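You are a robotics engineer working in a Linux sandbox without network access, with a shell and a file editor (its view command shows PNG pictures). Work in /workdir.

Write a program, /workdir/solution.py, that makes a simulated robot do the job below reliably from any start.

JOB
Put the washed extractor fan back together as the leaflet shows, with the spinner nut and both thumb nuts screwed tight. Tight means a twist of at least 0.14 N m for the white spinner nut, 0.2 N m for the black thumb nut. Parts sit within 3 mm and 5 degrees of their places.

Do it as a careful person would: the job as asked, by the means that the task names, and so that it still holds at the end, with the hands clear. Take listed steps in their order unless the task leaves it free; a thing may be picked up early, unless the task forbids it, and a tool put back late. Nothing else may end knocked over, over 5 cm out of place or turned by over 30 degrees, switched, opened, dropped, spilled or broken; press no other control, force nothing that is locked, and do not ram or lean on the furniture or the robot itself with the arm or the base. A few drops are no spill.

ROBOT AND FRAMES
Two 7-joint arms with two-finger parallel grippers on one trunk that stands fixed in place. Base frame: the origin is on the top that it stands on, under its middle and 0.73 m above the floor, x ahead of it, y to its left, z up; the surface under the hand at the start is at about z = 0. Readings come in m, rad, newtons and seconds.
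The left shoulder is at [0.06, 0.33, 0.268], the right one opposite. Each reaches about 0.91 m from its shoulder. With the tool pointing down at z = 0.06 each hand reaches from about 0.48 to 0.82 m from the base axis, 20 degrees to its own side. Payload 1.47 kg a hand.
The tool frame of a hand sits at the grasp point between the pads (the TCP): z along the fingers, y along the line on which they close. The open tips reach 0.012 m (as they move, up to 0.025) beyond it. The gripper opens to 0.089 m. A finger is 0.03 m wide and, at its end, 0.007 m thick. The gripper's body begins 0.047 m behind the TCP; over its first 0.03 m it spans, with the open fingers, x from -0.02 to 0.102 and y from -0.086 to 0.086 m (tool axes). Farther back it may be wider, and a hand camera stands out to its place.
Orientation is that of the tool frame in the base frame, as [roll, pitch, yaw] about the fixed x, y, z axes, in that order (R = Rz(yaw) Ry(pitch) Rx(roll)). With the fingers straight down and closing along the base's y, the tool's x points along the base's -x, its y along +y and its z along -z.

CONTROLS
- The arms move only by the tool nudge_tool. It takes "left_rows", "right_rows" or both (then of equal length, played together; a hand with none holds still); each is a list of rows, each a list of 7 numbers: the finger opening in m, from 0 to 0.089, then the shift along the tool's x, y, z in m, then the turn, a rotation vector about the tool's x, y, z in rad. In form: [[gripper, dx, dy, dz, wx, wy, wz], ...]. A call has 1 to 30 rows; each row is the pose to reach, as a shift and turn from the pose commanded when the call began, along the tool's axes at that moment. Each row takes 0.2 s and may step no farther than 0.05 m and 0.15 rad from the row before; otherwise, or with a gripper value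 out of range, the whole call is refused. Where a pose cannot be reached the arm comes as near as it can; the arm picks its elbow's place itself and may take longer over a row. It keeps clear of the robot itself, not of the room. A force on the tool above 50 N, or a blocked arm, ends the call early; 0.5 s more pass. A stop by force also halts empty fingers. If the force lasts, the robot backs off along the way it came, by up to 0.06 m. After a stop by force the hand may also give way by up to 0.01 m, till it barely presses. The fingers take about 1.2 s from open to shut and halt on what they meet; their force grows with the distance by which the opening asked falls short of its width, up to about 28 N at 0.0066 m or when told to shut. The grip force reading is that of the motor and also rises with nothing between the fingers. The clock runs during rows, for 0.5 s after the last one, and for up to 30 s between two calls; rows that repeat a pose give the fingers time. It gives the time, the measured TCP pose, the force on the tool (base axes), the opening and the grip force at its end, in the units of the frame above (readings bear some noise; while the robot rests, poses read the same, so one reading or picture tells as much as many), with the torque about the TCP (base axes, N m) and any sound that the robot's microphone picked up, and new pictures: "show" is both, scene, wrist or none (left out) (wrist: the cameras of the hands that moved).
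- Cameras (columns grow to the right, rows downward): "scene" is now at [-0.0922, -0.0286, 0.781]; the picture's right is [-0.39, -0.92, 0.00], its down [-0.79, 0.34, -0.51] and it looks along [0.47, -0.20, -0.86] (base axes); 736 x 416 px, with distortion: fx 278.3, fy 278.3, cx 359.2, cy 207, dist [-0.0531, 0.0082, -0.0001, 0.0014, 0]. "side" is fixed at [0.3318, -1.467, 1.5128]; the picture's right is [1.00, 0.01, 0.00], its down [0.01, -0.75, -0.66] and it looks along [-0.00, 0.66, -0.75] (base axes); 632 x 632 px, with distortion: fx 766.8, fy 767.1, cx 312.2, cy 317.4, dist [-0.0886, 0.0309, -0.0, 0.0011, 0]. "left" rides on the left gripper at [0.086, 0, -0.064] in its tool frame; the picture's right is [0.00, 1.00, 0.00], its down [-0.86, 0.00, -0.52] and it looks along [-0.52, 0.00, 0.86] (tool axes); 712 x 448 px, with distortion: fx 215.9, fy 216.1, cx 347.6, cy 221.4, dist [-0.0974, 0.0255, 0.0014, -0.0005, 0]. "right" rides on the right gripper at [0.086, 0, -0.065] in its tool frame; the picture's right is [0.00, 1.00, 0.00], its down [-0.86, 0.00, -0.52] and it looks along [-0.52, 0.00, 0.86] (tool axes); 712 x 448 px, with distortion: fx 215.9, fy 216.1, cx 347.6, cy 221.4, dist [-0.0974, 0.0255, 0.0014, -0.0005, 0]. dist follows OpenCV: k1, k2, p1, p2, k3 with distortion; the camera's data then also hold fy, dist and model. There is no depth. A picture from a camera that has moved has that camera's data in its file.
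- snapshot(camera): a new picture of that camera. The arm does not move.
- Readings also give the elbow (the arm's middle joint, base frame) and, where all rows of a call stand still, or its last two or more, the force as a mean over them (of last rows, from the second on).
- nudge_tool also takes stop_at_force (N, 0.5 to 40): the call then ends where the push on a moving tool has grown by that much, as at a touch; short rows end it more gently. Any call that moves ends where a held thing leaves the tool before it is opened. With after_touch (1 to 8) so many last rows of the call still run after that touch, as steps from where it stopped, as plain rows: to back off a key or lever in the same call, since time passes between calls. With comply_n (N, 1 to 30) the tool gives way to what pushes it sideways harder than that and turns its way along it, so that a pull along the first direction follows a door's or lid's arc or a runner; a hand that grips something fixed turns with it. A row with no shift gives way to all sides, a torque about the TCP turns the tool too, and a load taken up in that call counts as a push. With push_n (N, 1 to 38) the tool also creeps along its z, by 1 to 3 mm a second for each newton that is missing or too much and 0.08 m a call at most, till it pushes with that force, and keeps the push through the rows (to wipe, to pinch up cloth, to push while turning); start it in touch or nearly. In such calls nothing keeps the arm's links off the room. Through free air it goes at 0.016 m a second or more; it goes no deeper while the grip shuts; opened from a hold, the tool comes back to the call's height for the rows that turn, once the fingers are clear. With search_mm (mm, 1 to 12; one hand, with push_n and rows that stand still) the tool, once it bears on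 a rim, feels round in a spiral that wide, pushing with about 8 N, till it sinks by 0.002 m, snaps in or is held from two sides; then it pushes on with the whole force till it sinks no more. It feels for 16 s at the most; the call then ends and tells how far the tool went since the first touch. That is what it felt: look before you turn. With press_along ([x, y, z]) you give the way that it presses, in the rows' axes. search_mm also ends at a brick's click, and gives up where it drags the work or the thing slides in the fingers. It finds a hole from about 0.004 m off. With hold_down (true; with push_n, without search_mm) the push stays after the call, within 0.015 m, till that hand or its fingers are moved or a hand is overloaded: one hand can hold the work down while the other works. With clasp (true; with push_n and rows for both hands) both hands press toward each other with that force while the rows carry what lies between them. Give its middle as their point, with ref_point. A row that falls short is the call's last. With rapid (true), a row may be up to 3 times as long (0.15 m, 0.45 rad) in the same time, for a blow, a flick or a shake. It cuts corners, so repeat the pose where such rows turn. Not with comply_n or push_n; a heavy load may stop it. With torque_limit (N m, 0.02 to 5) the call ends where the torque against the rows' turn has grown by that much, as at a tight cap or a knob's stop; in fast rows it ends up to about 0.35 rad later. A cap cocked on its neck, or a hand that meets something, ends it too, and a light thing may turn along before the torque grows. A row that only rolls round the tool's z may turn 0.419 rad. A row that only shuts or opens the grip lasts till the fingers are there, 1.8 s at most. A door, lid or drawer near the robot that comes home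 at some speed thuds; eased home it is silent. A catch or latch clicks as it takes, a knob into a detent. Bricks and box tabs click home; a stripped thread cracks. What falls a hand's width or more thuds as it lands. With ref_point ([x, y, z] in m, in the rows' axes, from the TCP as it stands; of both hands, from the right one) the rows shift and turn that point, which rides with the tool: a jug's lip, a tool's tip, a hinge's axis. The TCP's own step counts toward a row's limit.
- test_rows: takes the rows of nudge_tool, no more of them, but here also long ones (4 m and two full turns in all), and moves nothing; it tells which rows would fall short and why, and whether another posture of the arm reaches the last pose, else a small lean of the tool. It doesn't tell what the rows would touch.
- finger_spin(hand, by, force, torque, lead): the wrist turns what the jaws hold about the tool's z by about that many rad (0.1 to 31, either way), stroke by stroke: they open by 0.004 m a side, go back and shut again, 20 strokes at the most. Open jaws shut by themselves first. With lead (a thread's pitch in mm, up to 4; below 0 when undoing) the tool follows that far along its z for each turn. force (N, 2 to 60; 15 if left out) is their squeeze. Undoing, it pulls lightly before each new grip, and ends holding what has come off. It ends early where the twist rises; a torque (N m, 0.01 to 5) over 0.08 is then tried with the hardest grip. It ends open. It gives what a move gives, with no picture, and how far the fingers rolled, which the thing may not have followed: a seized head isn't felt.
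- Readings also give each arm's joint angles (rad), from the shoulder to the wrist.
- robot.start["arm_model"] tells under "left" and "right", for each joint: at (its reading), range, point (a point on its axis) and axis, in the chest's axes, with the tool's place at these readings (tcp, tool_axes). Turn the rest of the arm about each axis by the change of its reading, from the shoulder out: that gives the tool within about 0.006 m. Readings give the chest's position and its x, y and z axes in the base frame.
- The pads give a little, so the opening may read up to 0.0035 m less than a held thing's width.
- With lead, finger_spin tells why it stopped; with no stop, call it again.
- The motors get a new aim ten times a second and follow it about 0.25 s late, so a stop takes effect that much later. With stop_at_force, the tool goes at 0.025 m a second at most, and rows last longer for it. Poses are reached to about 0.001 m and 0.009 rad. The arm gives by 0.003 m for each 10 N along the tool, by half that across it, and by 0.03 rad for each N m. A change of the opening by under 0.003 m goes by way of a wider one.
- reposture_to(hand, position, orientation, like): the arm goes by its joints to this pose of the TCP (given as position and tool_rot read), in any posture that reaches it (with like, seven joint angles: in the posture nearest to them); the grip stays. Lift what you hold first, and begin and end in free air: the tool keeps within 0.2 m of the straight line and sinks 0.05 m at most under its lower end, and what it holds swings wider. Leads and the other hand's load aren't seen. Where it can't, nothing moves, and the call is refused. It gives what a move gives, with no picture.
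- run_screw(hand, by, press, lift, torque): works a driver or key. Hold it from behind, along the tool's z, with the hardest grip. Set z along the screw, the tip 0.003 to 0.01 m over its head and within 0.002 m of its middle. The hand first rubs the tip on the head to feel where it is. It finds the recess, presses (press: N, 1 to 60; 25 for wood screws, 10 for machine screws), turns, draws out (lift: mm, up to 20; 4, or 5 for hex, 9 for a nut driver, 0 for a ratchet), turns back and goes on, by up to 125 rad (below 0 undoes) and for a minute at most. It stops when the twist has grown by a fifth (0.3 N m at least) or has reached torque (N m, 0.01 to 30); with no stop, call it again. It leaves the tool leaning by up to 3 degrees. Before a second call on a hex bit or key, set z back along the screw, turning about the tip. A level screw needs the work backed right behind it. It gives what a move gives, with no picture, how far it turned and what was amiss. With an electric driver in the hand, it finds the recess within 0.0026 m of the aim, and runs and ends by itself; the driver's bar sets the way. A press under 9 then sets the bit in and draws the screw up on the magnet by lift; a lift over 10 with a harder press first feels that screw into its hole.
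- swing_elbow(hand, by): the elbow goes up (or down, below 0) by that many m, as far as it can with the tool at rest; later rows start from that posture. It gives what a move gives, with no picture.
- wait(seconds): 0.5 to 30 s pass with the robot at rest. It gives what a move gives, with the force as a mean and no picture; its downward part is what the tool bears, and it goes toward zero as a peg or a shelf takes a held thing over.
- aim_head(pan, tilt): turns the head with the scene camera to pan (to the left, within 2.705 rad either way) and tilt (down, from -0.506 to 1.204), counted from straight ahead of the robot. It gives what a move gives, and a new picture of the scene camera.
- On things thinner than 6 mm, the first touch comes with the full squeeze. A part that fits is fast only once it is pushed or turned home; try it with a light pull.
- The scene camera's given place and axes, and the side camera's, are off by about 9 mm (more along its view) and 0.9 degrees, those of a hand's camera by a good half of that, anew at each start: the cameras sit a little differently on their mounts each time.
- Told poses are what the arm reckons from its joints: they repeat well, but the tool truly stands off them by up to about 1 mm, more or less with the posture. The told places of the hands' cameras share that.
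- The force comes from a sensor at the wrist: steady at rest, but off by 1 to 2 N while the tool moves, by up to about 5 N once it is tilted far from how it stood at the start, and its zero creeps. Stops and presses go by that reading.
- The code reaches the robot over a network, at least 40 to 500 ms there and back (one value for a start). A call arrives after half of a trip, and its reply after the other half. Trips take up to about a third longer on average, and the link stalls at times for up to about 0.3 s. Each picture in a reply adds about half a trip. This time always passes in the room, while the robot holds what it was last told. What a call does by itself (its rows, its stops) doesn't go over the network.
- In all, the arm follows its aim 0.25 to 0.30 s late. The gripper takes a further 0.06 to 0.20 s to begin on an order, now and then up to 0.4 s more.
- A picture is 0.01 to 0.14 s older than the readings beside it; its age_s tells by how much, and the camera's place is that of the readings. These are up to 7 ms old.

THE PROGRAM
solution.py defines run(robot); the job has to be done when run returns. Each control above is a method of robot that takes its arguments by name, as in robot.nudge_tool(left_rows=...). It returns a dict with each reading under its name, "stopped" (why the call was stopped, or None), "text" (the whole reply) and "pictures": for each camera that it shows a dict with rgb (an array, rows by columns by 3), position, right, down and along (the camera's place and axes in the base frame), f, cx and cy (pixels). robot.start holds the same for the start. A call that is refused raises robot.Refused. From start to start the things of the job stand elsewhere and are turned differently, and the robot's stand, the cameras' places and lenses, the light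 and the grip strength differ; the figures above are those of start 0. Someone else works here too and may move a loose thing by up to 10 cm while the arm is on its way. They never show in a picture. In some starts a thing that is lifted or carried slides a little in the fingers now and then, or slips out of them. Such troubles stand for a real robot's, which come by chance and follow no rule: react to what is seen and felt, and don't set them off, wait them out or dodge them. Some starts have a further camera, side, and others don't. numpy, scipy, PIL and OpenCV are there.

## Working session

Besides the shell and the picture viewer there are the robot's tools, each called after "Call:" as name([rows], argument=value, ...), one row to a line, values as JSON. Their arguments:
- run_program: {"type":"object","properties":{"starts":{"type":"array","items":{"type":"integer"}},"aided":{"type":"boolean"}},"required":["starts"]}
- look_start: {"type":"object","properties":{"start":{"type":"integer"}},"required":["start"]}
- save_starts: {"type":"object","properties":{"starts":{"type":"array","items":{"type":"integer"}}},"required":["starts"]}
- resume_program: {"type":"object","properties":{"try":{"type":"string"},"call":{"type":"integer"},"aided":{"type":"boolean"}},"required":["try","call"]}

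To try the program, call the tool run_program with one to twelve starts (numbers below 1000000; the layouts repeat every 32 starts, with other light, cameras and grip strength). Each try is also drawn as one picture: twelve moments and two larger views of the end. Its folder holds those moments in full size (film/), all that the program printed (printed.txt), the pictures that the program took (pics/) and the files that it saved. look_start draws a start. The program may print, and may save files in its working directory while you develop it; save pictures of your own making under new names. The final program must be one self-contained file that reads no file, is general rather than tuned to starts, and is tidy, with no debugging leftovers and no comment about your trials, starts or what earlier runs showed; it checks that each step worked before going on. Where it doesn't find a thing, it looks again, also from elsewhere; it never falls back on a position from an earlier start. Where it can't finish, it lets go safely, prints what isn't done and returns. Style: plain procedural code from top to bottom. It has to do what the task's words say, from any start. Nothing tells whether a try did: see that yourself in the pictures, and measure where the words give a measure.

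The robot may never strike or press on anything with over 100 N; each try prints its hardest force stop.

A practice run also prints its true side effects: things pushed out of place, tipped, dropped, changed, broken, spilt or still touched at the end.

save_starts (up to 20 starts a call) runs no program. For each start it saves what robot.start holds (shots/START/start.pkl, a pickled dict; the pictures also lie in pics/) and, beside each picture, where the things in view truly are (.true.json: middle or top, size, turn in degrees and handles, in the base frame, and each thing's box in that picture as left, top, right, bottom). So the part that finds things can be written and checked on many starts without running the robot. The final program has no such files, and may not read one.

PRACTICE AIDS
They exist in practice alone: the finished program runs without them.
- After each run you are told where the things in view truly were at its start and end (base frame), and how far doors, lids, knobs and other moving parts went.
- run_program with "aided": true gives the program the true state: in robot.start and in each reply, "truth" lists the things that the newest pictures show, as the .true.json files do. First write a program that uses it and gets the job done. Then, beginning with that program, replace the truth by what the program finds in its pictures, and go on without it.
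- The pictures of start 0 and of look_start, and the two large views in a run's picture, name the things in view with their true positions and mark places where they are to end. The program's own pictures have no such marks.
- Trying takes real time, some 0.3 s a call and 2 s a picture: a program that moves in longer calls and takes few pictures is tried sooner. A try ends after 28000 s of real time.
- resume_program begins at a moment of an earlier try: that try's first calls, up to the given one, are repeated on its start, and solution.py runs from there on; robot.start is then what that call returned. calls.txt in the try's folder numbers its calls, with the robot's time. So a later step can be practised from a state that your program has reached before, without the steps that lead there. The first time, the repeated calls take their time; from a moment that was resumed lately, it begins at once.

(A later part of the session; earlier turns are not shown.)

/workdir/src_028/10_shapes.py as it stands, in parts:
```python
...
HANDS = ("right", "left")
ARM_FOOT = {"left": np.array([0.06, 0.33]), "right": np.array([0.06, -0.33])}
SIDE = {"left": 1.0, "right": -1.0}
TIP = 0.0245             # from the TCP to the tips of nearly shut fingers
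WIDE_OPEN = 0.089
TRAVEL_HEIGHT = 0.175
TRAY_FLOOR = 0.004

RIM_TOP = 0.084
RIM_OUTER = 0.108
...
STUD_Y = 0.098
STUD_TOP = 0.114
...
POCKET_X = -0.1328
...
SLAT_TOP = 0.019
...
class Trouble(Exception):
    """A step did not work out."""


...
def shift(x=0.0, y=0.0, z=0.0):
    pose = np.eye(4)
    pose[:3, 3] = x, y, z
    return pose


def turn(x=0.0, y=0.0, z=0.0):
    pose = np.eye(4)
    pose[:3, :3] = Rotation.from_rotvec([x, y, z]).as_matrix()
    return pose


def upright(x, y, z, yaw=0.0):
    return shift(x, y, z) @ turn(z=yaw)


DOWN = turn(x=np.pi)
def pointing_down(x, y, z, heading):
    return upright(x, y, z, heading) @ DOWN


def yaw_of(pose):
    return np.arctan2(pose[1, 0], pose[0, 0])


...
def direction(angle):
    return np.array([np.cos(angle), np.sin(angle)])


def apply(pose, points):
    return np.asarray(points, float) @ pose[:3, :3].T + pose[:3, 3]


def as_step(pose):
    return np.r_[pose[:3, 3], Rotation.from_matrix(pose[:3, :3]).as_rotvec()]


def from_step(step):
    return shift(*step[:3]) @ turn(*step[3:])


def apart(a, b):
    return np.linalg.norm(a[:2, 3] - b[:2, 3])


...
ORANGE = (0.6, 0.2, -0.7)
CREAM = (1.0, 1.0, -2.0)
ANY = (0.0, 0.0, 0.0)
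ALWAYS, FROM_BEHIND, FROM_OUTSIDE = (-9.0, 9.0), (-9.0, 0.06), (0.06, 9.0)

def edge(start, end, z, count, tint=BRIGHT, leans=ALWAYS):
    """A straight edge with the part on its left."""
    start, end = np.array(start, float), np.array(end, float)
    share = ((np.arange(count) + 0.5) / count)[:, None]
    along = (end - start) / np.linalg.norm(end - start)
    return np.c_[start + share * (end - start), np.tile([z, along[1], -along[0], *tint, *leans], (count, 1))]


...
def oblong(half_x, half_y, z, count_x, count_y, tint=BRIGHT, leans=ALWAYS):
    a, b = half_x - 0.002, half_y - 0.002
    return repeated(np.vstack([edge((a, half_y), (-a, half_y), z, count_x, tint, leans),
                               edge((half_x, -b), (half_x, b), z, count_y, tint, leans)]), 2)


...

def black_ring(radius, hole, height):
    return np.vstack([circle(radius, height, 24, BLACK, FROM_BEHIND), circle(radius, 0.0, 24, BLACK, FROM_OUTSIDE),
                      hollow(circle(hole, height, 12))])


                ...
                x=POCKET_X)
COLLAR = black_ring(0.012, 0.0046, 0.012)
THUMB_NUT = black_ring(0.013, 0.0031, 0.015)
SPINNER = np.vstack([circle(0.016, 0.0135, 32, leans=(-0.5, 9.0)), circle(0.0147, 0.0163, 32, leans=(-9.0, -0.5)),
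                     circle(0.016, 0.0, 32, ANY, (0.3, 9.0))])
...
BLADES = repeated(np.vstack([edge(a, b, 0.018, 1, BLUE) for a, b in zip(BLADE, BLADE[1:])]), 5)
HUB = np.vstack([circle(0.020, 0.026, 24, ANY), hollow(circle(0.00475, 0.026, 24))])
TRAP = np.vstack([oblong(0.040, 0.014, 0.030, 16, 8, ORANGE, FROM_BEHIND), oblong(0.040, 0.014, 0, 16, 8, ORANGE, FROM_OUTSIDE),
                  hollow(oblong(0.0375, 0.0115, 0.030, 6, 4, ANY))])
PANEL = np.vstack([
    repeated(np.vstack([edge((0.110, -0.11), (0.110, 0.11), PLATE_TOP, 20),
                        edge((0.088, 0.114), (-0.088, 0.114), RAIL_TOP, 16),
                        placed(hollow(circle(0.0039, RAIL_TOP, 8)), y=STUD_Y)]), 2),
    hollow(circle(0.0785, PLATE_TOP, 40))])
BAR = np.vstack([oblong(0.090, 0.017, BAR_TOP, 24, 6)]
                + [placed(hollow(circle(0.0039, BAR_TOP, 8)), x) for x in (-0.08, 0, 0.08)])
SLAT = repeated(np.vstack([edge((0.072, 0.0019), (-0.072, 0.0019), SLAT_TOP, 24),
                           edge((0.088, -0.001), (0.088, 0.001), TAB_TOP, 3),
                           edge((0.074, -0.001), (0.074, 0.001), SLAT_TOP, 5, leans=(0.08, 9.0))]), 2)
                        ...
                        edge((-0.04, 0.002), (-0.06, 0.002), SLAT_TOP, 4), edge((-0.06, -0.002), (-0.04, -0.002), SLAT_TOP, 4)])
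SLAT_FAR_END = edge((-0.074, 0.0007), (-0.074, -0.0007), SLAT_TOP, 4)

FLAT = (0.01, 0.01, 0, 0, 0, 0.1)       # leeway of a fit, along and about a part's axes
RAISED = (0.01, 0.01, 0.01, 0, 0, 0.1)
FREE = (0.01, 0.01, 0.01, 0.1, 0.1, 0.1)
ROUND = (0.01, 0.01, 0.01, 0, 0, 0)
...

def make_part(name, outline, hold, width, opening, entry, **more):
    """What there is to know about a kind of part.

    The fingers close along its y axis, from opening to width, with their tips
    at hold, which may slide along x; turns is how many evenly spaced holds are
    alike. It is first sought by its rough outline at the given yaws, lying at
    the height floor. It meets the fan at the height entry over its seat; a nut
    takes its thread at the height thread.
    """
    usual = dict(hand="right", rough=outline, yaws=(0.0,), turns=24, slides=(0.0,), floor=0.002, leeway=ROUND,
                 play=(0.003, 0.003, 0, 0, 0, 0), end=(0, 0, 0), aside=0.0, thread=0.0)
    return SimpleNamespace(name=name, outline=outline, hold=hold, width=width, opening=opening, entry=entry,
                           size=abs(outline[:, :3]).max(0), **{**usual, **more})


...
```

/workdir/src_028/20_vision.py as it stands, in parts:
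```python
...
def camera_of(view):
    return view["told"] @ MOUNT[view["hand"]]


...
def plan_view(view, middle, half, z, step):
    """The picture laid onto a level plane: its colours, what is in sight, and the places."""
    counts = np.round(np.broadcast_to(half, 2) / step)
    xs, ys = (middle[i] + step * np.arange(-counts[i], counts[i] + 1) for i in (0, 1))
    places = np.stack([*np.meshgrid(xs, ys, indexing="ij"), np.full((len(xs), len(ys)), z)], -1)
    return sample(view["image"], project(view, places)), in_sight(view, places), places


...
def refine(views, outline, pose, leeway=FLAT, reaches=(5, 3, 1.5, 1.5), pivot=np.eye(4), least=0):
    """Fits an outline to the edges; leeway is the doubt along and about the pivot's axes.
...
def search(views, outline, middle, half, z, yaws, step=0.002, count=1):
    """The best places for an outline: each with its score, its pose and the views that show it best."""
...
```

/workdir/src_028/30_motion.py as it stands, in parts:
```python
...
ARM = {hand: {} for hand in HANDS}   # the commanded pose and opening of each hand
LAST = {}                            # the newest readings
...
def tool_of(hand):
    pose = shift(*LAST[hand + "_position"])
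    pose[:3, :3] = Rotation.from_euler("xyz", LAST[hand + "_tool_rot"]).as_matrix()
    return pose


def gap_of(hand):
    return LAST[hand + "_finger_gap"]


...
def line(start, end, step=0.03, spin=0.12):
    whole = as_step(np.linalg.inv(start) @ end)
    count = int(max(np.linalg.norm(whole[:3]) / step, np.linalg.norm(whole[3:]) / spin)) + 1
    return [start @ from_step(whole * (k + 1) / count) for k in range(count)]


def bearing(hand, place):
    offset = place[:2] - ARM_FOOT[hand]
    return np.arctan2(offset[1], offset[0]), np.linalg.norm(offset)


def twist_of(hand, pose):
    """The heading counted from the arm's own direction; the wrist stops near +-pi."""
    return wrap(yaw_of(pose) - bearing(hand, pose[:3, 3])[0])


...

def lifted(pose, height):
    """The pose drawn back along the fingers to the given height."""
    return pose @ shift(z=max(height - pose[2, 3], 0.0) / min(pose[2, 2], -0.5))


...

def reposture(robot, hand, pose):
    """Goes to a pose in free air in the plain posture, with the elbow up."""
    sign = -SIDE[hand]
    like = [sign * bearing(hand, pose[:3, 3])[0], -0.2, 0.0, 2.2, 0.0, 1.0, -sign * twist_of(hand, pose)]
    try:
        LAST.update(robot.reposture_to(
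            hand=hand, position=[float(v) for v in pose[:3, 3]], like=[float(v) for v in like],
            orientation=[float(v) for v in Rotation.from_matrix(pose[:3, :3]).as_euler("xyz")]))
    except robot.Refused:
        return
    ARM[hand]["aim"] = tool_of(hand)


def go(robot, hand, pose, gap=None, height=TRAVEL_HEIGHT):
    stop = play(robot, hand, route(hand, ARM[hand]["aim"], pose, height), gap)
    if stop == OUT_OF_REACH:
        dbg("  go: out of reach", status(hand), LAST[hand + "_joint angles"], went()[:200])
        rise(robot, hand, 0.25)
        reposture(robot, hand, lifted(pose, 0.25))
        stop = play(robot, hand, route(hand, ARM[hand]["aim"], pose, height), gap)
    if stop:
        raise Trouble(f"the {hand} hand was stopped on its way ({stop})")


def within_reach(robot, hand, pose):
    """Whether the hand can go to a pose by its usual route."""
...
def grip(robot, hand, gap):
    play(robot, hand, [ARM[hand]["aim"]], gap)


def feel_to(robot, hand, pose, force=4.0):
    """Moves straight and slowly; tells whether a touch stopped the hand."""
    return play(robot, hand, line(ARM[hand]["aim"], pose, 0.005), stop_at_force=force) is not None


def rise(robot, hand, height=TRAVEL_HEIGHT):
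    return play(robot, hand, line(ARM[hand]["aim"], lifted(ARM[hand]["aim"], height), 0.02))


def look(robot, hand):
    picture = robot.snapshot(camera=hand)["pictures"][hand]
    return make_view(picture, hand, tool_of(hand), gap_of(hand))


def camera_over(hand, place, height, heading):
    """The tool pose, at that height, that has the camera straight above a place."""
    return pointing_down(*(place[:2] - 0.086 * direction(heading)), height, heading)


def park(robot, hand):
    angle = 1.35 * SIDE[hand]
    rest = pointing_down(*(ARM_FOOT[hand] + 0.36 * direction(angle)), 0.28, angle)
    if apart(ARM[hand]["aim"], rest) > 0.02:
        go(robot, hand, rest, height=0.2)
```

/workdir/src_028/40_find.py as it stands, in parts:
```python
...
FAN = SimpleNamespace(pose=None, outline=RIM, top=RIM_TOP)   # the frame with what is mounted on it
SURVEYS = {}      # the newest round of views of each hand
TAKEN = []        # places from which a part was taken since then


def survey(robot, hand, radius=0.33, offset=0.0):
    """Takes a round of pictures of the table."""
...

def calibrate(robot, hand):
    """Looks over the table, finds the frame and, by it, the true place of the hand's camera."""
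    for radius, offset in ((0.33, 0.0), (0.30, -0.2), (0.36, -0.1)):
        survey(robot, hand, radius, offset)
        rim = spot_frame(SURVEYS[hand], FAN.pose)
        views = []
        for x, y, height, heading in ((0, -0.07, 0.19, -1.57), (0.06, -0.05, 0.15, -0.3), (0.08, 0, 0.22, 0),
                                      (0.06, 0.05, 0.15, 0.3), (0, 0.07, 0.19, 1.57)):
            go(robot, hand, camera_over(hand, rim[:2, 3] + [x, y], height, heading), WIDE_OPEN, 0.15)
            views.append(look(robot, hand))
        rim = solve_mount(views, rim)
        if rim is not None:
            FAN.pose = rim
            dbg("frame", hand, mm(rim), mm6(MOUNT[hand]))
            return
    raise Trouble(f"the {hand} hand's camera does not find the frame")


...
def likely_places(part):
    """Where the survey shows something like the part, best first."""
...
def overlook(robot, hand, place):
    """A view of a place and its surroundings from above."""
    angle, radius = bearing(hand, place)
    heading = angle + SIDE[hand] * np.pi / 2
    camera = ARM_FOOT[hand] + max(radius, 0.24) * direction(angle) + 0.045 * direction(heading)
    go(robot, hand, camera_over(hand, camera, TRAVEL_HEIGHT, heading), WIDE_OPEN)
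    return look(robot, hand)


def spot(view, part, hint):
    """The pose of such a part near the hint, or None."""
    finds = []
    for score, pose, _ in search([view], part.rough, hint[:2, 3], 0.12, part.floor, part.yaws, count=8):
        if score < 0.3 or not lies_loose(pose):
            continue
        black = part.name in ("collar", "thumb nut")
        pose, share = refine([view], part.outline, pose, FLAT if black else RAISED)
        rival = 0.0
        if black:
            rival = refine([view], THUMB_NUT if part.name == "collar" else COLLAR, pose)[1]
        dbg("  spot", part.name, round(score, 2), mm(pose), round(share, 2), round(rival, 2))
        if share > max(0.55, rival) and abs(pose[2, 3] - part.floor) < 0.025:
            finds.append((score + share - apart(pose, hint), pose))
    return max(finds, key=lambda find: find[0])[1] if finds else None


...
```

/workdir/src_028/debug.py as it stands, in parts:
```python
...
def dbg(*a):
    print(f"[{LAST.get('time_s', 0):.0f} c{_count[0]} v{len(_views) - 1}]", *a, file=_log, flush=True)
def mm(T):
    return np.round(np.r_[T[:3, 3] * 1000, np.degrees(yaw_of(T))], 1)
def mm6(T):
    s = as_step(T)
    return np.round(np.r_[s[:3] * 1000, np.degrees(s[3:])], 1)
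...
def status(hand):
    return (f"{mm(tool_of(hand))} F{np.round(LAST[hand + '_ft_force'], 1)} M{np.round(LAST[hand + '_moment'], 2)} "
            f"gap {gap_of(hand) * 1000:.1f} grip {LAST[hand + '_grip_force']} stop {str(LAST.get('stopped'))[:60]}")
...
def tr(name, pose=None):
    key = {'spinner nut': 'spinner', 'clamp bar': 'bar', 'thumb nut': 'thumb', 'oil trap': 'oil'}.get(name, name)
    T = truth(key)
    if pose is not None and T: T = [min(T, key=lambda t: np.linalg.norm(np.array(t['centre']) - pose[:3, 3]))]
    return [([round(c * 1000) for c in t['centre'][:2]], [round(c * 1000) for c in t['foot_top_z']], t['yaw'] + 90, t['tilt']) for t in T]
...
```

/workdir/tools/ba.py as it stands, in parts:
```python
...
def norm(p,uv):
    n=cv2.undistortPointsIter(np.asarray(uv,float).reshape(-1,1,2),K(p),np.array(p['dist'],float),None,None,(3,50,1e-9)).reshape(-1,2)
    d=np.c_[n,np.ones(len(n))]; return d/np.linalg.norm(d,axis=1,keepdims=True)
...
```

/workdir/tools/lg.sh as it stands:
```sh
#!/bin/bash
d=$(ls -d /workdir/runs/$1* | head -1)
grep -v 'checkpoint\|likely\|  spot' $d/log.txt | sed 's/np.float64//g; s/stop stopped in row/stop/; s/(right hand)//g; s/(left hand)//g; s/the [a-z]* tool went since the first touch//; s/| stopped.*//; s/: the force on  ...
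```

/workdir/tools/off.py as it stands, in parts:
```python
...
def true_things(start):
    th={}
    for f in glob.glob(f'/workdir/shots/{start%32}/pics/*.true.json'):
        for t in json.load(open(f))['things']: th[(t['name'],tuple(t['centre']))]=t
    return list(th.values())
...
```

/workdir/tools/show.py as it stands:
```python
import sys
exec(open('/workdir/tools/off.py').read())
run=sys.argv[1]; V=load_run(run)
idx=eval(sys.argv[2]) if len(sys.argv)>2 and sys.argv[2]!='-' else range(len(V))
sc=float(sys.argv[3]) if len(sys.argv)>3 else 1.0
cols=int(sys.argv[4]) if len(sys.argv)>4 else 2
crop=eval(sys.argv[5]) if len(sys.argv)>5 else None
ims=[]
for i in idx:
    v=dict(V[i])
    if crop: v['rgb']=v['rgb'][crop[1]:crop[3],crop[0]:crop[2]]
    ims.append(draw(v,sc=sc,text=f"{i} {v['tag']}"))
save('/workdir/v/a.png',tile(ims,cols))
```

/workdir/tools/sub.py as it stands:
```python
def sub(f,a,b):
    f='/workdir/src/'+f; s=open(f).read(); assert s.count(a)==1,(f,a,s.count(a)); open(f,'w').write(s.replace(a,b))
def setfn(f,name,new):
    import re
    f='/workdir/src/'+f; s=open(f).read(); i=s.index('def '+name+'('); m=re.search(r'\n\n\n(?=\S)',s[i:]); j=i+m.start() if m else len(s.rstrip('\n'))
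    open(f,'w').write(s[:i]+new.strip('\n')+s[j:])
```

```bash
cd /workdir && tools/lg.sh 028_start63 200 | head -12; grep "likely collar" runs/028_start63/log.txt | cut -c1-200; python3 - <<'E'
exec(open('tools/off.py').read())
for s in range(32):
    T=true_things(s)
    print(s,[(t['name'].split()[-2][:4]+t['name'].split()[-1][:3],round(t['centre'][0]*1000),round(t['centre'][1]*1000),round(np.hypot(t['centre'][0]-.06,t['centre'][1]+.33)*1000)) for t in T if any(k in t['name'] for k in('collar','nut'))])
E
python3 tools/show.py 028_start63 "[5,6,7,13]" 1 2
```

```text
[44 c29 v12] frame right [328.6 -0.7 0. 0.3] [-5.5 4.3 -4.6 -0.4 0.6 -0.1]
[44 c29 v12] INSTALL collar 0
[51 c36 v13] choice 0.07 [118.2 -1.9 2. 148.4] [0. 0. -27.5 0. 0. 0.] of 172
[60 c39 v14] hover [117.5 -2. -1.3 148.4] 0.25 truth [([118,-1],[0,12],61.0,0)]
[60 c39 v14] TROUBLE the collar is no longer where it was [117.9 -1.2 67.8 148.2] F[0.2 0.2 0.2] gap 36.4
[62 c41 v15] then [([118,-1],[0,12],61.0,0)]
[62 c41 v15] INSTALL collar 1
[71 c48 v16] choice 0.08 [118.1 -1.9 2. 151.4] [0. 0. -27.5 0. 0. 0.] of 163
[80 c51 v17] hover [117.1 -1.8 -3.5 151.4] 0.08 truth [([118,-1],[0,12],61.0,0)]
[80 c51 v17] TROUBLE the collar is no longer where it was [117.6 -1.8 67.7 151.6] F[0.1 -0.1 -0.1] gap 36.0
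[82 c53 v18] then [([118,-1],[0,12],61.0,0)]
[82 c53 v18] INSTALL collar 2
[44 c29 v12] likely collar [(np.float64(1.22), [116.5, -2.2]), (np.float64(1.07), [423.1, -327.6]), (np.float64(1.06), [477.4, -418.3]), (np.float64(0.66), [377.0, -457.4])]
[62 c41 v15] likely collar [(np.float64(1.22), [116.5, -2.2]), (np.float64(1.07), [423.1, -327.6]), (np.float64(1.06), [477.4, -418.3]), (np.float64(0.66), [377.0, -457.4])]
[82 c53 v18] likely collar [(np.float64(1.22), [116.5, -2.2]), (np.float64(1.07), [423.1, -327.6]), (np.float64(1.06), [477.4, -418.3]), (np.float64(0.66), [377.0, -457.4])]
[102 c66 v21] likely collar [(np.float64(1.22), [116.5, -2.2]), (np.float64(1.07), [423.1, -327.6]), (np.float64(1.06), [477.4, -418.3]), (np.float64(0.66), [377.0, -457.4])]
[123 c79 v24] likely collar [(np.float64(1.22), [116.5, -2.2]), (np.float64(1.07), [423.1, -327.6]), (np.float64(1.06), [477.4, -418.3]), (np.float64(0.66), [377.0, -457.4])]
[143 c91 v27] likely collar [(np.float64(1.22), [116.5, -2.2]), (np.float64(1.07), [423.1, -327.6]), (np.float64(1.06), [477.4, -418.3]), (np.float64(0.66), [377.0, -457.4])]
[163 c104 v30] likely collar [(np.float64(1.22), [116.5, -2.2]), (np.float64(1.07), [423.1, -327.6]), (np.float64(1.06), [477.4, -418.3]), (np.float64(0.66), [377.0, -457.4])]
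0 [('shafcol', 156, -462, 163), ('spinnut', 526, -532, 508), ('thumnut', 399, -516, 387)]
1 [('shafcol', 191, -243, 157), ('spinnut', 182, -45, 310), ('thumnut', 563, -320, 503)]
2 [('shafcol', 363, -389, 309), ('spinnut', 129, -532, 213), ('thumnut', 385, -442, 344)]
3 [('shafcol', 403, -370, 345), ('spinnut', 403, -425, 356), ('thumnut', 498, -537, 484)]
4 [('shafcol', 368, -400, 316), ('spinnut', 511, -614, 533), ('thumnut', 461, -547, 456)]
5 [('shafcol', 132, -458, 147), ('spinnut', 390, -422, 343), ('thumnut', 510, -595, 522)]
6 [('shafcol', 386, -480, 359), ('spinnut', 133, -523, 206), ('thumnut', 118, -224, 121)]
7 [('shafcol', 453, -571, 461), ('spinnut', 442, -438, 397), ('thumnut', 564, -509, 535)]
8 [('shafcol', 417, -400, 364), ('spinnut', 180, -237, 152), ('thumnut', 463, -334, 403)]
9 [('shafcol', 376, -365, 318), ('spinnut', 489, -527, 472), ('thumnut', 513, -663, 562)]
10 [('shafcol', 516, -592, 526), ('spinnut', 516, -513, 491), ('thumnut', 376, -497, 357)]
11 [('shafcol', 473, -677, 539), ('spinnut', 138, -501, 188), ('thumnut', 511, -592, 522)]
12 [('shafcol', 114, -248, 98), ('spinnut', 407, -614, 448), ('thumnut', 367, -492, 347)]
13 [('shafcol', 385, -461, 350), ('spinnut', 478, -530, 463), ('thumnut', 506, -602, 522)]
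14 [('shafcol', 403, -370, 345), ('spinnut', 134, -396, 99), ('thumnut', 151, -492, 186)]
15 [('shafcol', 375, -558, 389), ('spinnut', 403, -425, 356), ('thumnut', 133, -633, 312)]
16 [('shafcol', 557, -496, 524), ('spinnut', 431, -360, 372), ('thumnut', 550, -585, 552)]
17 [('shafcol', 144, -224, 135), ('spinnut', 518, -532, 501), ('thumnut', 406, -653, 473)]
18 [('shafcol', 367, -353, 308), ('spinnut', 403, -425, 356), ('thumnut', 69, -508, 178)]
19 [('shafcol', 398, -49, 440), ('spinnut', 520, -334, 460), ('thumnut', 84, -222, 111)]
20 [('shafcol', 488, -416, 437), ('spinnut', 145, -147, 202), ('thumnut', 503, -355, 444)]
21 [('shafcol', 372, -350, 313), ('spinnut', 402, -427, 355), ('thumnut', 471, -571, 476)]
22 [('shafcol', 453, -120, 446), ('spinnut', 433, -180, 402), ('thumnut', 474, -352, 415)]
23 [('shafcol', 425, -97, 433), ('spinnut', 139, -134, 211), ('thumnut', 551, -251, 497)]
24 [('shafcol', 375, -358, 316), ('spinnut', 403, -425, 356), ('thumnut', 510, -499, 481)]
25 [('shafcol', 453, -370, 395), ('spinnut', 453, -425, 404), ('thumnut', 567, -585, 568)]
26 [('shafcol', 109, -192, 146), ('spinnut', 6, -495, 174), ('thumnut', 370, -512, 359)]
27 [('shafcol', 422, -490, 396), ('spinnut', 453, -425, 404), ('thumnut', 103, -534, 208)]
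28 [('shafcol', 415, -641, 472), ('spinnut', 453, -425, 404), ('thumnut', 567, -565, 559)]
29 [('shafcol', 365, -371, 308), ('spinnut', 130, -465, 152), ('thumnut', 403, -590, 430)]
30 [('shafcol', 388, -559, 400), ('spinnut', 146, -455, 152), ('thumnut', 526, -620, 549)]
31 [('shafcol', 118, -1, 334), ('spinnut', 508, -315, 448), ('thumnut', 479, -418, 428)]
```

View /workdir/v/a.png

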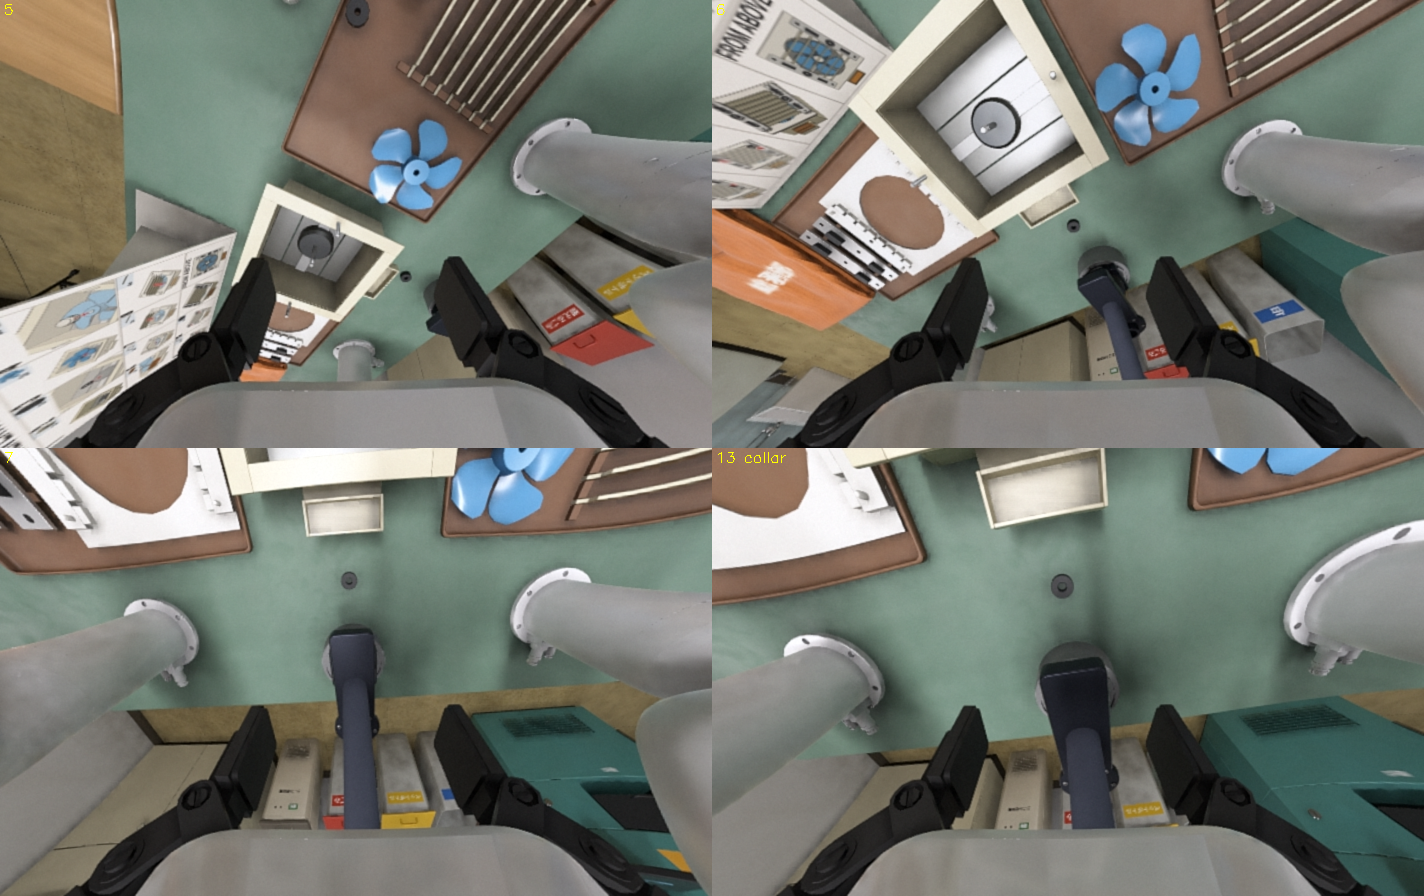

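```bash
cd /workdir
python3 - <<'E'
exec(open('tools/sub.py').read())
f='10_shapes.py'
sub(f,'''TRAY_FLOOR = 0.004

''','''
TRAY_HALF = (0.1394, 0.1794)
TRAY_FLOOR = 0.004
TRAY_TOP = 0.014
''')
sub(f,'''    """A step did not work out."""
''','''    """A step did not work out, but may be tried again."""


class Stuck(Exception):
    """The job cannot go on."""
''')
sub(f,'''CREAM = (1.0, 1.0, -2.0)
''','''CREAM = (1.0, 1.0, -2.0)
BROWN = (1.0, -1.0, 0.0)
''')
sub(f,'''def black_ring(''','''def flat_slat(z, leans):
    """A slat that lies on its side, with its tabs toward -y."""
    corners = 0.001 * np.array([(-74, -0.5), (-88, -0.5), (-88, -9.5), (-74, -9.5), (74, -9.5), (88, -9.5), (88, -0.5),
                                (74, -0.5), (74, 9.5), (-74, 9.5), (-74, -0.5)])
    return np.vstack([edge(a, b, z, 16 if abs(a - b).max() > 0.1 else 2, leans=leans) for a, b in zip(corners, corners[1:])])


def black_ring(''')
sub(f,'''COLLAR = black''','''TRAY_RIM = np.vstack([oblong(*TRAY_HALF, TRAY_TOP, 20, 26, BROWN, FROM_BEHIND), oblong(*TRAY_HALF, 0, 20, 26, BROWN, FROM_OUTSIDE)])
COLLAR = black''')
sub(f,'''SLAT_FAR_END = edge((-0.074, 0.0007), (-0.074, -0.0007), SLAT_TOP, 4)
''','''FLAT_SLAT = np.vstack([flat_slat(0.004, FROM_BEHIND), flat_slat(0.0, FROM_OUTSIDE)])
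''')
s=open('src/'+f).read(); i=s.index('def make_part')
s=s[:i]+'''def make_part(name, outline, tips, width, opening, entry, **more):
    """What there is to know about a kind of part.

    The fingers close along its y axis, from opening to width, with their tips
    at tips or up to slack higher. Each of its holds is a slide along x and a
    lean about y; turns is how many evenly spaced holds are alike. It is first
    sought by its rough outline at the given yaws, lying at the height floor.
    It meets the fan at the height entry over its seat; a nut takes its thread
    at the height thread.
    """
    usual = dict(hand="right", rough=outline, yaws=(0.0,), floor=0.002, leeway=ROUND, turns=24, holds=[(0.0, 0.0)],
                 slack=0.004, release=opening, weight=0.3, play=(0.003, 0.003, 0, 0, 0, 0), end=(0, 0, 0), aside=0.0,
                 thread=0.0)
    return SimpleNamespace(name=name, outline=outline, tips=tips, width=width, opening=opening, entry=entry,
                           size=abs(outline[:, :3]).max(0), **{**usual, **more})


LEANS = np.arange(0.0, 0.62, 0.075)
SMALL_HOLDS = [(slide, lean) for lean in LEANS for slide in (0.0, -0.004, 0.004, -0.008, 0.008) if lean < 0.2 or slide <= 0]
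SLAT_HOLDS = [(0.0, -lean) for lean in LEANS] + [(0.0, lean) for lean in LEANS[1:-1]] + [(-0.03, -LEANS[-1])]
PARTS = {part.name: part for part in (
    make_part("collar", COLLAR, (0, 0, 0.003), 0.0236, 0.036, 0.049, holds=SMALL_HOLDS),
    make_part("propeller", HUB, (0, 0, 0.014), 0.040, 0.050, 0.037, holds=[(0.0, lean) for lean in LEANS], slack=0.006,
              rough=BLADES, yaws=np.arange(0, 1.25, 0.06)),
    make_part("spinner nut", SPINNER, (0, 0, 0.004), 0.0318, 0.044, 0.011, holds=SMALL_HOLDS, slack=0.006,
              thread=0.0075, spin_at=0.004, torque=0.2),
    make_part("oil trap", TRAP, (0.018, 0.01275, 0.016), 0.0025, 0.010, 0.0125, turns=2, slack=0.007, leeway=RAISED,
              rough=oblong(0.040, 0.014, 0.030, 14, 6, ORANGE), yaws=np.arange(0, np.pi, 0.08),
              play=(0.003, 0.003, 0.001, 0, 0.02, 0.005), end=(0.04, 0, 0)),
    make_part("panel", PANEL, (0, 0.097, 0.006), 0.034, 0.046, 0.030, hand="left", turns=2, weight=1.9, leeway=FREE,
              rough=PANEL[::2], yaws=np.arange(0, np.pi, 0.03), floor=TRAY_FLOOR,
              play=(0.003, 0.003, 0.003, 0.01, 0.02, 0.005), end=(0, STUD_Y, 0), aside=0.06),
    make_part("slat", SLAT, (0, 0, 0.003), 0.004, 0.0115, 0.009, turns=2, holds=SLAT_HOLDS, slack=0.007, release=0.0075,
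              leeway=RAISED, rough=SLAT[::2], yaws=np.arange(0, np.pi, np.pi / 120), floor=TRAY_FLOOR, end=(0.084, 0, 0)),
    make_part("clamp bar", BAR, (-0.047, 0, 0.0065), 0.014, 0.024, 0.016, hand="left", turns=2, weight=1.2, leeway=FREE,
              rough=BAR[::2], yaws=np.arange(0, np.pi, 0.03), floor=0.012,
              play=(0.003, 0.003, 0.003, 0, 0.02, 0.005), end=(0.08, 0, 0), aside=0.045),
    make_part("thumb nut", THUMB_NUT, (0, 0, 0.007), 0.0256, 0.038, 0.011, holds=SMALL_HOLDS,
              thread=0.0058, spin_at=0.008, torque=0.27))}
FALLEN_SLAT = make_part("slat", FLAT_SLAT, (0, 0, -0.006), 0.019, 0.028, 0.0, turns=2, slack=0.009, leeway=RAISED,
                        holds=[(slide, lean) for slide in (-0.06, -0.045, 0.045, 0.06) for lean in (0.0, -0.2, -0.4, 0.2)],
                        yaws=np.arange(0, 2 * np.pi, np.pi / 90))
PASSED_SLAT = SimpleNamespace(**{**vars(PARTS["slat"]), "hand": "left"})
'''
open('src/'+f,'w').write(s)

f='30_motion.py'
setfn(f,'lifted','''
def lifted(pose, height):
    return shift(z=max(height - pose[2, 3], 0.0)) @ pose
''')
setfn(f,'reposture','''
def reposture(robot, hand, pose):
    """Brings the arm into its plain posture, with the elbow up: over a pose, or else a little farther out."""
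    rise(robot, hand, 0.25)
    sign, angle = -SIDE[hand], bearing(hand, pose[:3, 3])[0]
    for goal in (lifted(pose, 0.25), pointing_down(*(ARM_FOOT[hand] + 0.38 * direction(angle)), 0.28, angle)):
        like = [sign * angle, -0.2, 0.0, 2.2, 0.0, 1.0, -sign * twist_of(hand, goal)]
        try:
            LAST.update(robot.reposture_to(
                hand=hand, position=[float(v) for v in goal[:3, 3]], like=[float(v) for v in like],
                orientation=[float(v) for v in Rotation.from_matrix(goal[:3, :3]).as_euler("xyz")]))
        except robot.Refused:
            continue
        ARM[hand]["aim"] = tool_of(hand)
        dbg("  repostured", LAST[hand + "_joint angles"])
        return
''')
sub(f,'''        rise(robot, hand, 0.25)
        reposture(robot, hand, lifted(pose, 0.25))
''','''        reposture(robot, hand, pose)
''')

f='40_find.py'
sub(f,'''SURVEYS = {}      # the newest round of views of each hand
TAKEN = []        # places from which a part was taken since then
''','''TRAY = SimpleNamespace(pose=shift(x=9.0))                    # the tray with the rack of slats, far off till it is seen
SURVEYS = {}                             # the newest round of views of each hand
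TAKEN = []                               # places from which a part was taken since then
HINTS = {name: [] for name in PARTS}     # places where a part was last seen, but did not get from there to its seat
''')
sub(f,'''def calibrate(''','''def track_tray(views):
    """Finds the tray in the views: where it was, or anywhere on the right side of the table."""
    pose, share = refine(views[:1], TRAY_RIM, TRAY.pose, FLAT, (6, 3, 2, 1.5))
    if share < 0.5:
        _, pose, views = search(views, TRAY_RIM[::2], (0.3, -0.35), (0.2, 0.35), 0.0, np.arange(-0.6, 0.6, 0.05), 0.005)[0]
        pose, share = refine(views[:1], TRAY_RIM, pose, FLAT, (6, 3, 2, 1.5))
    dbg("  tray", mm(pose), round(share, 2))
    if share >= 0.5:
        TRAY.pose = pose


def floor_under(place):
    return TRAY_FLOOR * (abs(apply(np.linalg.inv(TRAY.pose), [*place[:2], 0])[:2]) < TRAY_HALF).all()


def calibrate(''')
sub(f,'''    raise Trouble(f"the {hand} hand's camera''','''    raise Stuck(f"the {hand} hand's camera''')
sub(f,'''    go(robot, hand, camera_over(hand, camera, TRAVEL_HEIGHT, heading), WIDE_OPEN)
    return look(robot, hand)
''','''    pose = camera_over(camera, TRAVEL_HEIGHT, heading)
    if abs(LAST[hand + "_joint angles"][2]) > 0.9:
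        reposture(robot, hand, pose)
    go(robot, hand, pose, WIDE_OPEN)
    view = look(robot, hand)
    if hand == "right":
        track_tray([view])
    return view
''')
sub(f,'camera_over(hand, rim','camera_over(rim')
sub('30_motion.py','def camera_over(hand, place','def camera_over(place')
sub(f,'''            finds.append((score + share - apart(pose, hint), pose))''','''            failed = part.name == "slat" and any(apart(pose, place) < 0.008 for place in HINTS[part.name])
            finds.append((score + share - apart(pose, hint) - 0.4 * failed, pose))''')
setfn(f,'locate','''
def look_over(robot, part, places):
    """Looks at places till one shows such a part; gives the part, its pose and the view, or None."""
    for place in places:
        view = overlook(robot, part.hand, place[:3, 3])
        pose = spot(view, part, place)
        if pose is not None:
            return part, pose, view
    return None


def locate(robot, part):
    """Finds a loose part: where it was last seen, where the survey showed it, or by a new survey."""
    for fresh in (None, (0.30, -0.25), (0.38, -0.1)):
        if fresh:
            survey(robot, part.hand, *fresh)
        for kind in [part, FALLEN_SLAT] if part.name == "slat" else [part]:
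            find = look_over(robot, kind, HINTS[part.name][:-3:-1]) or look_over(robot, kind, likely_places(kind))
            if find:
                return find
    raise Stuck(f"the {part.name} is not to be found")
''')
E
cat > src/50_grasp.py <<'E'


# ------------------------------------------------------------------ grasping

BUMPS = []        # places where a finger came down on something


def grid(xs, ys, zs):
    return np.stack(np.meshgrid(xs, ys, zs), -1).reshape(-1, 3)


def finger_points(gap):
    reach = gap / 2 + np.array([0.0, 0.004, 0.008])
    return grid(np.linspace(-0.015, 0.015, 7), np.r_[reach, -reach], TIP - np.array([0.0, 0.005, 0.010, 0.015]))


def body_points(gap):
    """Points on the hand's hull behind the finger tips."""
    return np.vstack([
        grid([-0.015, 0.015], [gap / 2 + extra, -gap / 2 - extra], [z])
        for extra, z in ((0.013, 0.017), (0.013, -0.008), (0.03, -0.02), (0.045, -0.04), (0.045, -0.06))]
        + [grid([-0.025, 0.025], [-0.05, 0, 0.05], [-0.047]), grid([-0.045, 0.045], [-0.045, 0, 0.045], [-0.08])])


CAMERA_POINTS = grid([0.07, 0.085, 0.102], np.linspace(-0.045, 0.045, 5), [-0.054])


def clearance(points):
    """How far points stay from the fan, the tray's rim and rack, and the foot of the head's pole."""
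    boxes = [(FAN.pose, (0, 0), (RIM_OUTER, RIM_OUTER), RIM_TOP), (FAN.pose, (POCKET_X, 0), (0.018, 0.045), 0.075),
             (np.eye(4), (-0.02, 0), (0.098, 0.03), 0.2)]
    if FAN.top > RIM_TOP:
        boxes.append((FAN.pose, (0, 0), (0.114, 0.116), FAN.top))
    for side in (1, -1):
        boxes += [(FAN.pose, (0, side * STUD_Y), (0.012, 0.012), STUD_TOP),
                  (TRAY.pose, (side * (TRAY_HALF[0] - 0.003), 0), (0.003, TRAY_HALF[1]), TRAY_TOP),
                  (TRAY.pose, (0, side * (TRAY_HALF[1] - 0.003)), (TRAY_HALF[0], 0.003), TRAY_TOP),
                  (TRAY.pose, (-0.040, -0.079 + side * 0.081), (0.082, 0.005), 0.012)]
    room = np.inf
    for pose, middle, half, top in boxes:
        local = (points - pose[:3, 3]) @ pose[:3, :3]
        outside = np.maximum(np.c_[abs(local[:, :2] - middle) - half, local[:, 2] - top], 0)
        room = min(room, np.linalg.norm(outside, axis=1).min())
    return room


def clutter_map(view, middle, z, own=0.0):
    """A function that tells how busy the picture is at given places; bare table or tray gives zero."""
    step, half = 0.002, 0.2
    colours, seen, places = plan_view(view, middle, half, z, step)
    shades = cv2.GaussianBlur(np.log(np.maximum(colours, 0) + 25), (0, 0), 0.7)
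    busy = np.clip((np.hypot(*np.gradient(shades, axis=(0, 1))).max(2) - 0.035) / 0.1, 0, 1)
    busy[~seen] = 0.3
    busy[np.linalg.norm(places[..., :2] - middle, axis=2) < own] = 0
    busy = cv2.GaussianBlur(cv2.dilate(busy, np.ones((3, 3))), (0, 0), 1.0)

    def at(points):
        cells = np.clip(np.round((points[:, :2] - middle + half) / step).astype(int), 0, len(busy) - 1)
        return busy[cells[:, 0], cells[:, 1]]
    return at


def hold_of(part, slide=0.0, lean=0.0):
    """The tool's pose in the part's axes; leaning, the fingers grip with their lower corner."""
    x, y, z = part.tips
    corner = 0.015 * np.sin(lean)
    tips = shift(x + slide - corner, y, max(z, min(z, 0.002) + abs(corner)))
    return tips @ turn(y=lean) @ DOWN @ shift(z=-TIP)


def hand_cost(hand, tool, gap, clutter):
    """How cramped a tool pose is; infinite where the hand or the arm has no room."""
    wrist_radius = bearing(hand, apply(tool, [0, 0, -0.186]))[1]
    if abs(twist_of(hand, tool)) > 2.8 or wrist_radius < 0.19:
        return np.inf
    fingers, camera = apply(tool, finger_points(gap)), apply(tool, CAMERA_POINTS)
    room = min(clearance(fingers), clearance(np.vstack([apply(tool, body_points(gap)), camera])) - 0.001)
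    if room < 0.0005 or camera[:, 2].min() < 0.018:
        return np.inf
    bumped = sum(np.linalg.norm(fingers[:, :2] - place, axis=1).min() < 0.004 for place in BUMPS)
    return (clutter(fingers).mean() + 0.3 * clutter(fingers).max() + clutter(camera[camera[:, 2] < 0.042]).sum() / 15
            + 0.3 * bumped + 0.0015 / min(room, 0.02) + 10 * max(0.205 - wrist_radius, 0)
            + 0.02 * abs(twist_of(hand, tool) - SIDE[hand]))


def first_in_reach(robot, hand, options):
    """Of (cost, pose, hold) options, the cheapest that the arm reaches."""
    options = sorted((option for option in options if option[0] < np.inf), key=lambda option: option[0])
    for cost, pose, hold in options[:60]:
        if within_reach(robot, hand, pose @ hold):
            dbg("  choice", round(cost, 2), mm(pose), mm6(np.linalg.inv(DOWN) @ hold), [o[0] for o in options].index(cost), "of", len(options))
            return pose, hold
    raise Trouble("no hold is within reach")


def plan_grasp(robot, part, pose, view):
    """The part's pose, turned to suit the hand, and the hold on it."""
    own = part.width / 2 + 0.005 if part.turns > 2 else 0.0 if part is FALLEN_SLAT else 0.1
    clutter = clutter_map(view, pose[:2, 3], pose[2, 3] + 0.008, own)
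    options = []
    for k in range(part.turns):
        spin = turn(z=2 * np.pi * k / part.turns)
        for slide, lean in part.holds:
            hold = hold_of(part, slide, lean)
            cost = hand_cost(part.hand, pose @ spin @ hold, part.opening, clutter)
            cost += 8 * abs(slide) + 0.2 * (lean != 0) + 0.3 * abs(lean) + 0.1 * (lean > 0)
            options.append((cost, pose, spin @ hold) if part is FALLEN_SLAT else (cost, pose @ spin, hold))
    return first_in_reach(robot, part.hand, options)


def holding(hand):
    return ARM[hand]["gap"] == 0 and gap_of(hand) > 0.0012 and LAST[hand + "_grip_force"] > 8


def expect_held(part):
    if not holding(part.hand):
        raise Trouble(f"the {part.name} slipped out of the fingers")


def close_on(robot, part, pose, hold):
    """Shuts the fingers on a part and notes how it lies in them; tells whether they have it."""
    hand = part.hand
    grip(robot, hand, 0.0)
    dbg("  shut", status(hand))
    slip = as_step(np.linalg.inv(tool_of(hand)) @ pose @ hold)
    ARM[hand].update(part=part, held=from_step(slip * [1, 0, 1, 0, 1, 0]) @ np.linalg.inv(hold))
    return holding(hand) and -min(0.005, 0.6 * part.width) < gap_of(hand) - part.width < 0.003


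def take(robot, part, pose, hold):
    """Comes down on a part from just above, grips it and lifts it."""
    hand, tool = part.hand, pose @ hold
    play(robot, hand, line(ARM[hand]["aim"], shift(z=0.032) @ tool), part.opening)
    unloaded = LAST[hand + "_ft_force"][2]
    if part.release < part.opening:   # narrow the fingers once they are astride, to pass the neighbours
        feel_to(robot, hand, shift(z=0.011) @ tool)
        grip(robot, hand, part.release)
    feel_to(robot, hand, tool)
    if tool_of(hand)[2, 3] - tool[2, 3] > part.slack:
        BUMPS.extend(apply(tool, [[0, side * (part.opening / 2 + 0.004), TIP] for side in (1, -1)])[:, :2])
        raise Trouble(f"a finger came down on something beside the {part.name}")
    low = ARM[hand]["aim"]
    if close_on(robot, part, pose, hold):
        rise(robot, hand, low[2, 3] + 0.010)
        dbg("  load", round(unloaded - LAST[hand + "_ft_force"][2], 1))
        if unloaded - LAST[hand + "_ft_force"][2] < part.weight + 2.0:
            rise(robot, hand)
            return expect_held(part)
        feel_to(robot, hand, low, 8.0)
    grip(robot, hand, part.release)
    BUMPS.extend(apply(tool, [[0, side * (part.width / 2 + 0.004), TIP] for side in (1, -1)])[:, :2])
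    raise Trouble(f"the fingers did not close on the {part.name} alone")


def pick(robot, part, pose, view):
    """Has a close look at a part that was seen in a view, and takes it."""
    pose, hold = plan_grasp(robot, part, pose, view)
    go(robot, part.hand, shift(z=0.038) @ pose @ hold, part.opening)
    views = [view, look(robot, part.hand)]
    pose, share = refine(views, part.outline, pose, part.leeway, (8, 5, 3, 1.5, 1.5))
    dbg("  hover", mm(pose), round(share, 2), "truth", tr(part.name, pose))
    if share < 0.4 or not -0.004 < pose[2, 3] < 0.04:
        raise Trouble(f"the {part.name} is no longer where it was")
    floor = floor_under(pose[:2, 3]) if part.hand == "right" else part.floor
    doubt = 0.003 if part.leeway == FREE or part is FALLEN_SLAT else 0.006
    if abs(floor - pose[2, 3]) < doubt and pose[2, 2] > np.cos(0.025):
        pose = refine(views, part.outline, upright(*pose[:2, 3], floor, yaw_of(pose)),
                      np.multiply(part.leeway, (1, 1, 0, 0, 0, 1)), (2, 1.5))[0]
    ARM[part.hand]["source"] = pose
    take(robot, part, pose, hold)
    TAKEN.append(pose)


def leaning(hand):
    return ARM[hand]["held"][2, 2] > -0.998


def bare_spot(robot, part):
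    """A pose for a held round part on a bare spot where the hand has room."""
    hand, hold = part.hand, np.linalg.inv(ARM[part.hand]["held"])
    angle, _ = bearing(hand, tool_of(hand)[:3, 3])
    span = np.linspace(-1, 1, 9) * max(0.036, abs(part.rough[:, :2]).max())
    options = []
    for view in SURVEYS[hand]:
        middle = camera_of(view)[:2, 3]
        clutter = clutter_map(view, middle, 0.004)
        for place in middle + grid(np.arange(-0.14, 0.15, 0.02), np.arange(-0.14, 0.15, 0.02), [0])[:, :2]:
            azimuth, radius = bearing(hand, place)
            pose = upright(*place, floor_under(place), azimuth)
            around = apply(pose, grid(span, span, [0.0]))
            if not 0.21 < radius < 0.4 or place[0] < 0.05 or clearance(around) < 0.005:
                continue
            for turned in (pose, pose @ turn(z=1.2), pose @ turn(z=-1.2)):
                options.append((3 * clutter(around).mean() + 0.05 * abs(azimuth - angle)
                                + hand_cost(hand, turned @ hold, part.opening, clutter), turned, hold))
    return first_in_reach(robot, hand, options)[0]


def set_down(robot, hand):
    """Puts a held part back; a round one that needed a leaning hold goes to where it does not."""
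    part = ARM[hand]["part"]
    pose = bare_spot(robot, part) if part.turns > 2 and leaning(hand) else ARM[hand]["source"]
    tool = pose @ np.linalg.inv(ARM[hand]["held"])
    go(robot, hand, shift(z=0.03) @ tool)
    feel_to(robot, hand, shift(z=-0.004) @ tool, 3.0)
    dbg("  set down", mm(tool_of(hand) @ ARM[hand]["held"]), status(hand))
    grip(robot, hand, part.release)
    rise(robot, hand)
    HINTS[part.name].append(pose)


def pass_to_left(robot):
    """Hands a slat that the right hand holds by its edges to the left one, which takes it by its faces."""
    held, hold = ARM["right"]["held"], hold_of(PASSED_SLAT)
    beside_fan = FAN.pose[1, 3] - np.copysign(0.21, FAN.pose[1, 3])
    go(robot, "right", shift(0.33, beside_fan, 0.18) @ turn(x=np.pi / 4) @ np.linalg.inv(held))
    expect_held(FALLEN_SLAT)
    pose = tool_of("right") @ held @ turn(x=-np.pi / 2) @ shift(0, -0.002, -SLAT_TOP / 2)
    for _ in range(2):
        go(robot, "left", pose @ hold @ shift(z=-0.06), 0.028)
        dbg("  passing", status("left"), status("right"), tr("slat", pose), mm(pose), look(robot, "left") and "")
        touched = feel_to(robot, "left", pose @ hold)
        if not touched and close_on(robot, PASSED_SLAT, pose, hold):
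            break
        grip(robot, "left", 0.028)
        play(robot, "left", line(ARM["left"]["aim"], pose @ hold @ shift(z=-0.06)))
    else:
        raise Trouble("the left hand does not get hold of the slat")
    ARM["left"]["source"] = upright(0.33, beside_fan, TRAY_FLOOR)
    grip(robot, "right", FALLEN_SLAT.opening)
    play(robot, "right", line(ARM["right"]["aim"], ARM["right"]["aim"] @ shift(z=-0.08)))
    dbg("  passed", status("left"), status("right"))
    park(robot, "right")
    expect_held(PASSED_SLAT)


def fetch(robot, name):
    """Gets a part into a hand, in a hold that will do for fitting it; tells which hand."""
    part = PARTS[name]
    for hand in HANDS:
        if hand != part.hand:
            park(robot, hand)
    while not holding(part.hand):
        kind, pose, view = locate(robot, part)
        HINTS[name].append(pose)
        pick(robot, kind, pose, view)
        if kind is FALLEN_SLAT:
            pass_to_left(robot)
            return PASSED_SLAT
        if part.turns > 2 and leaning(part.hand):
            set_down(robot, part.hand)
    return part
E
```

```text
(no output)
```

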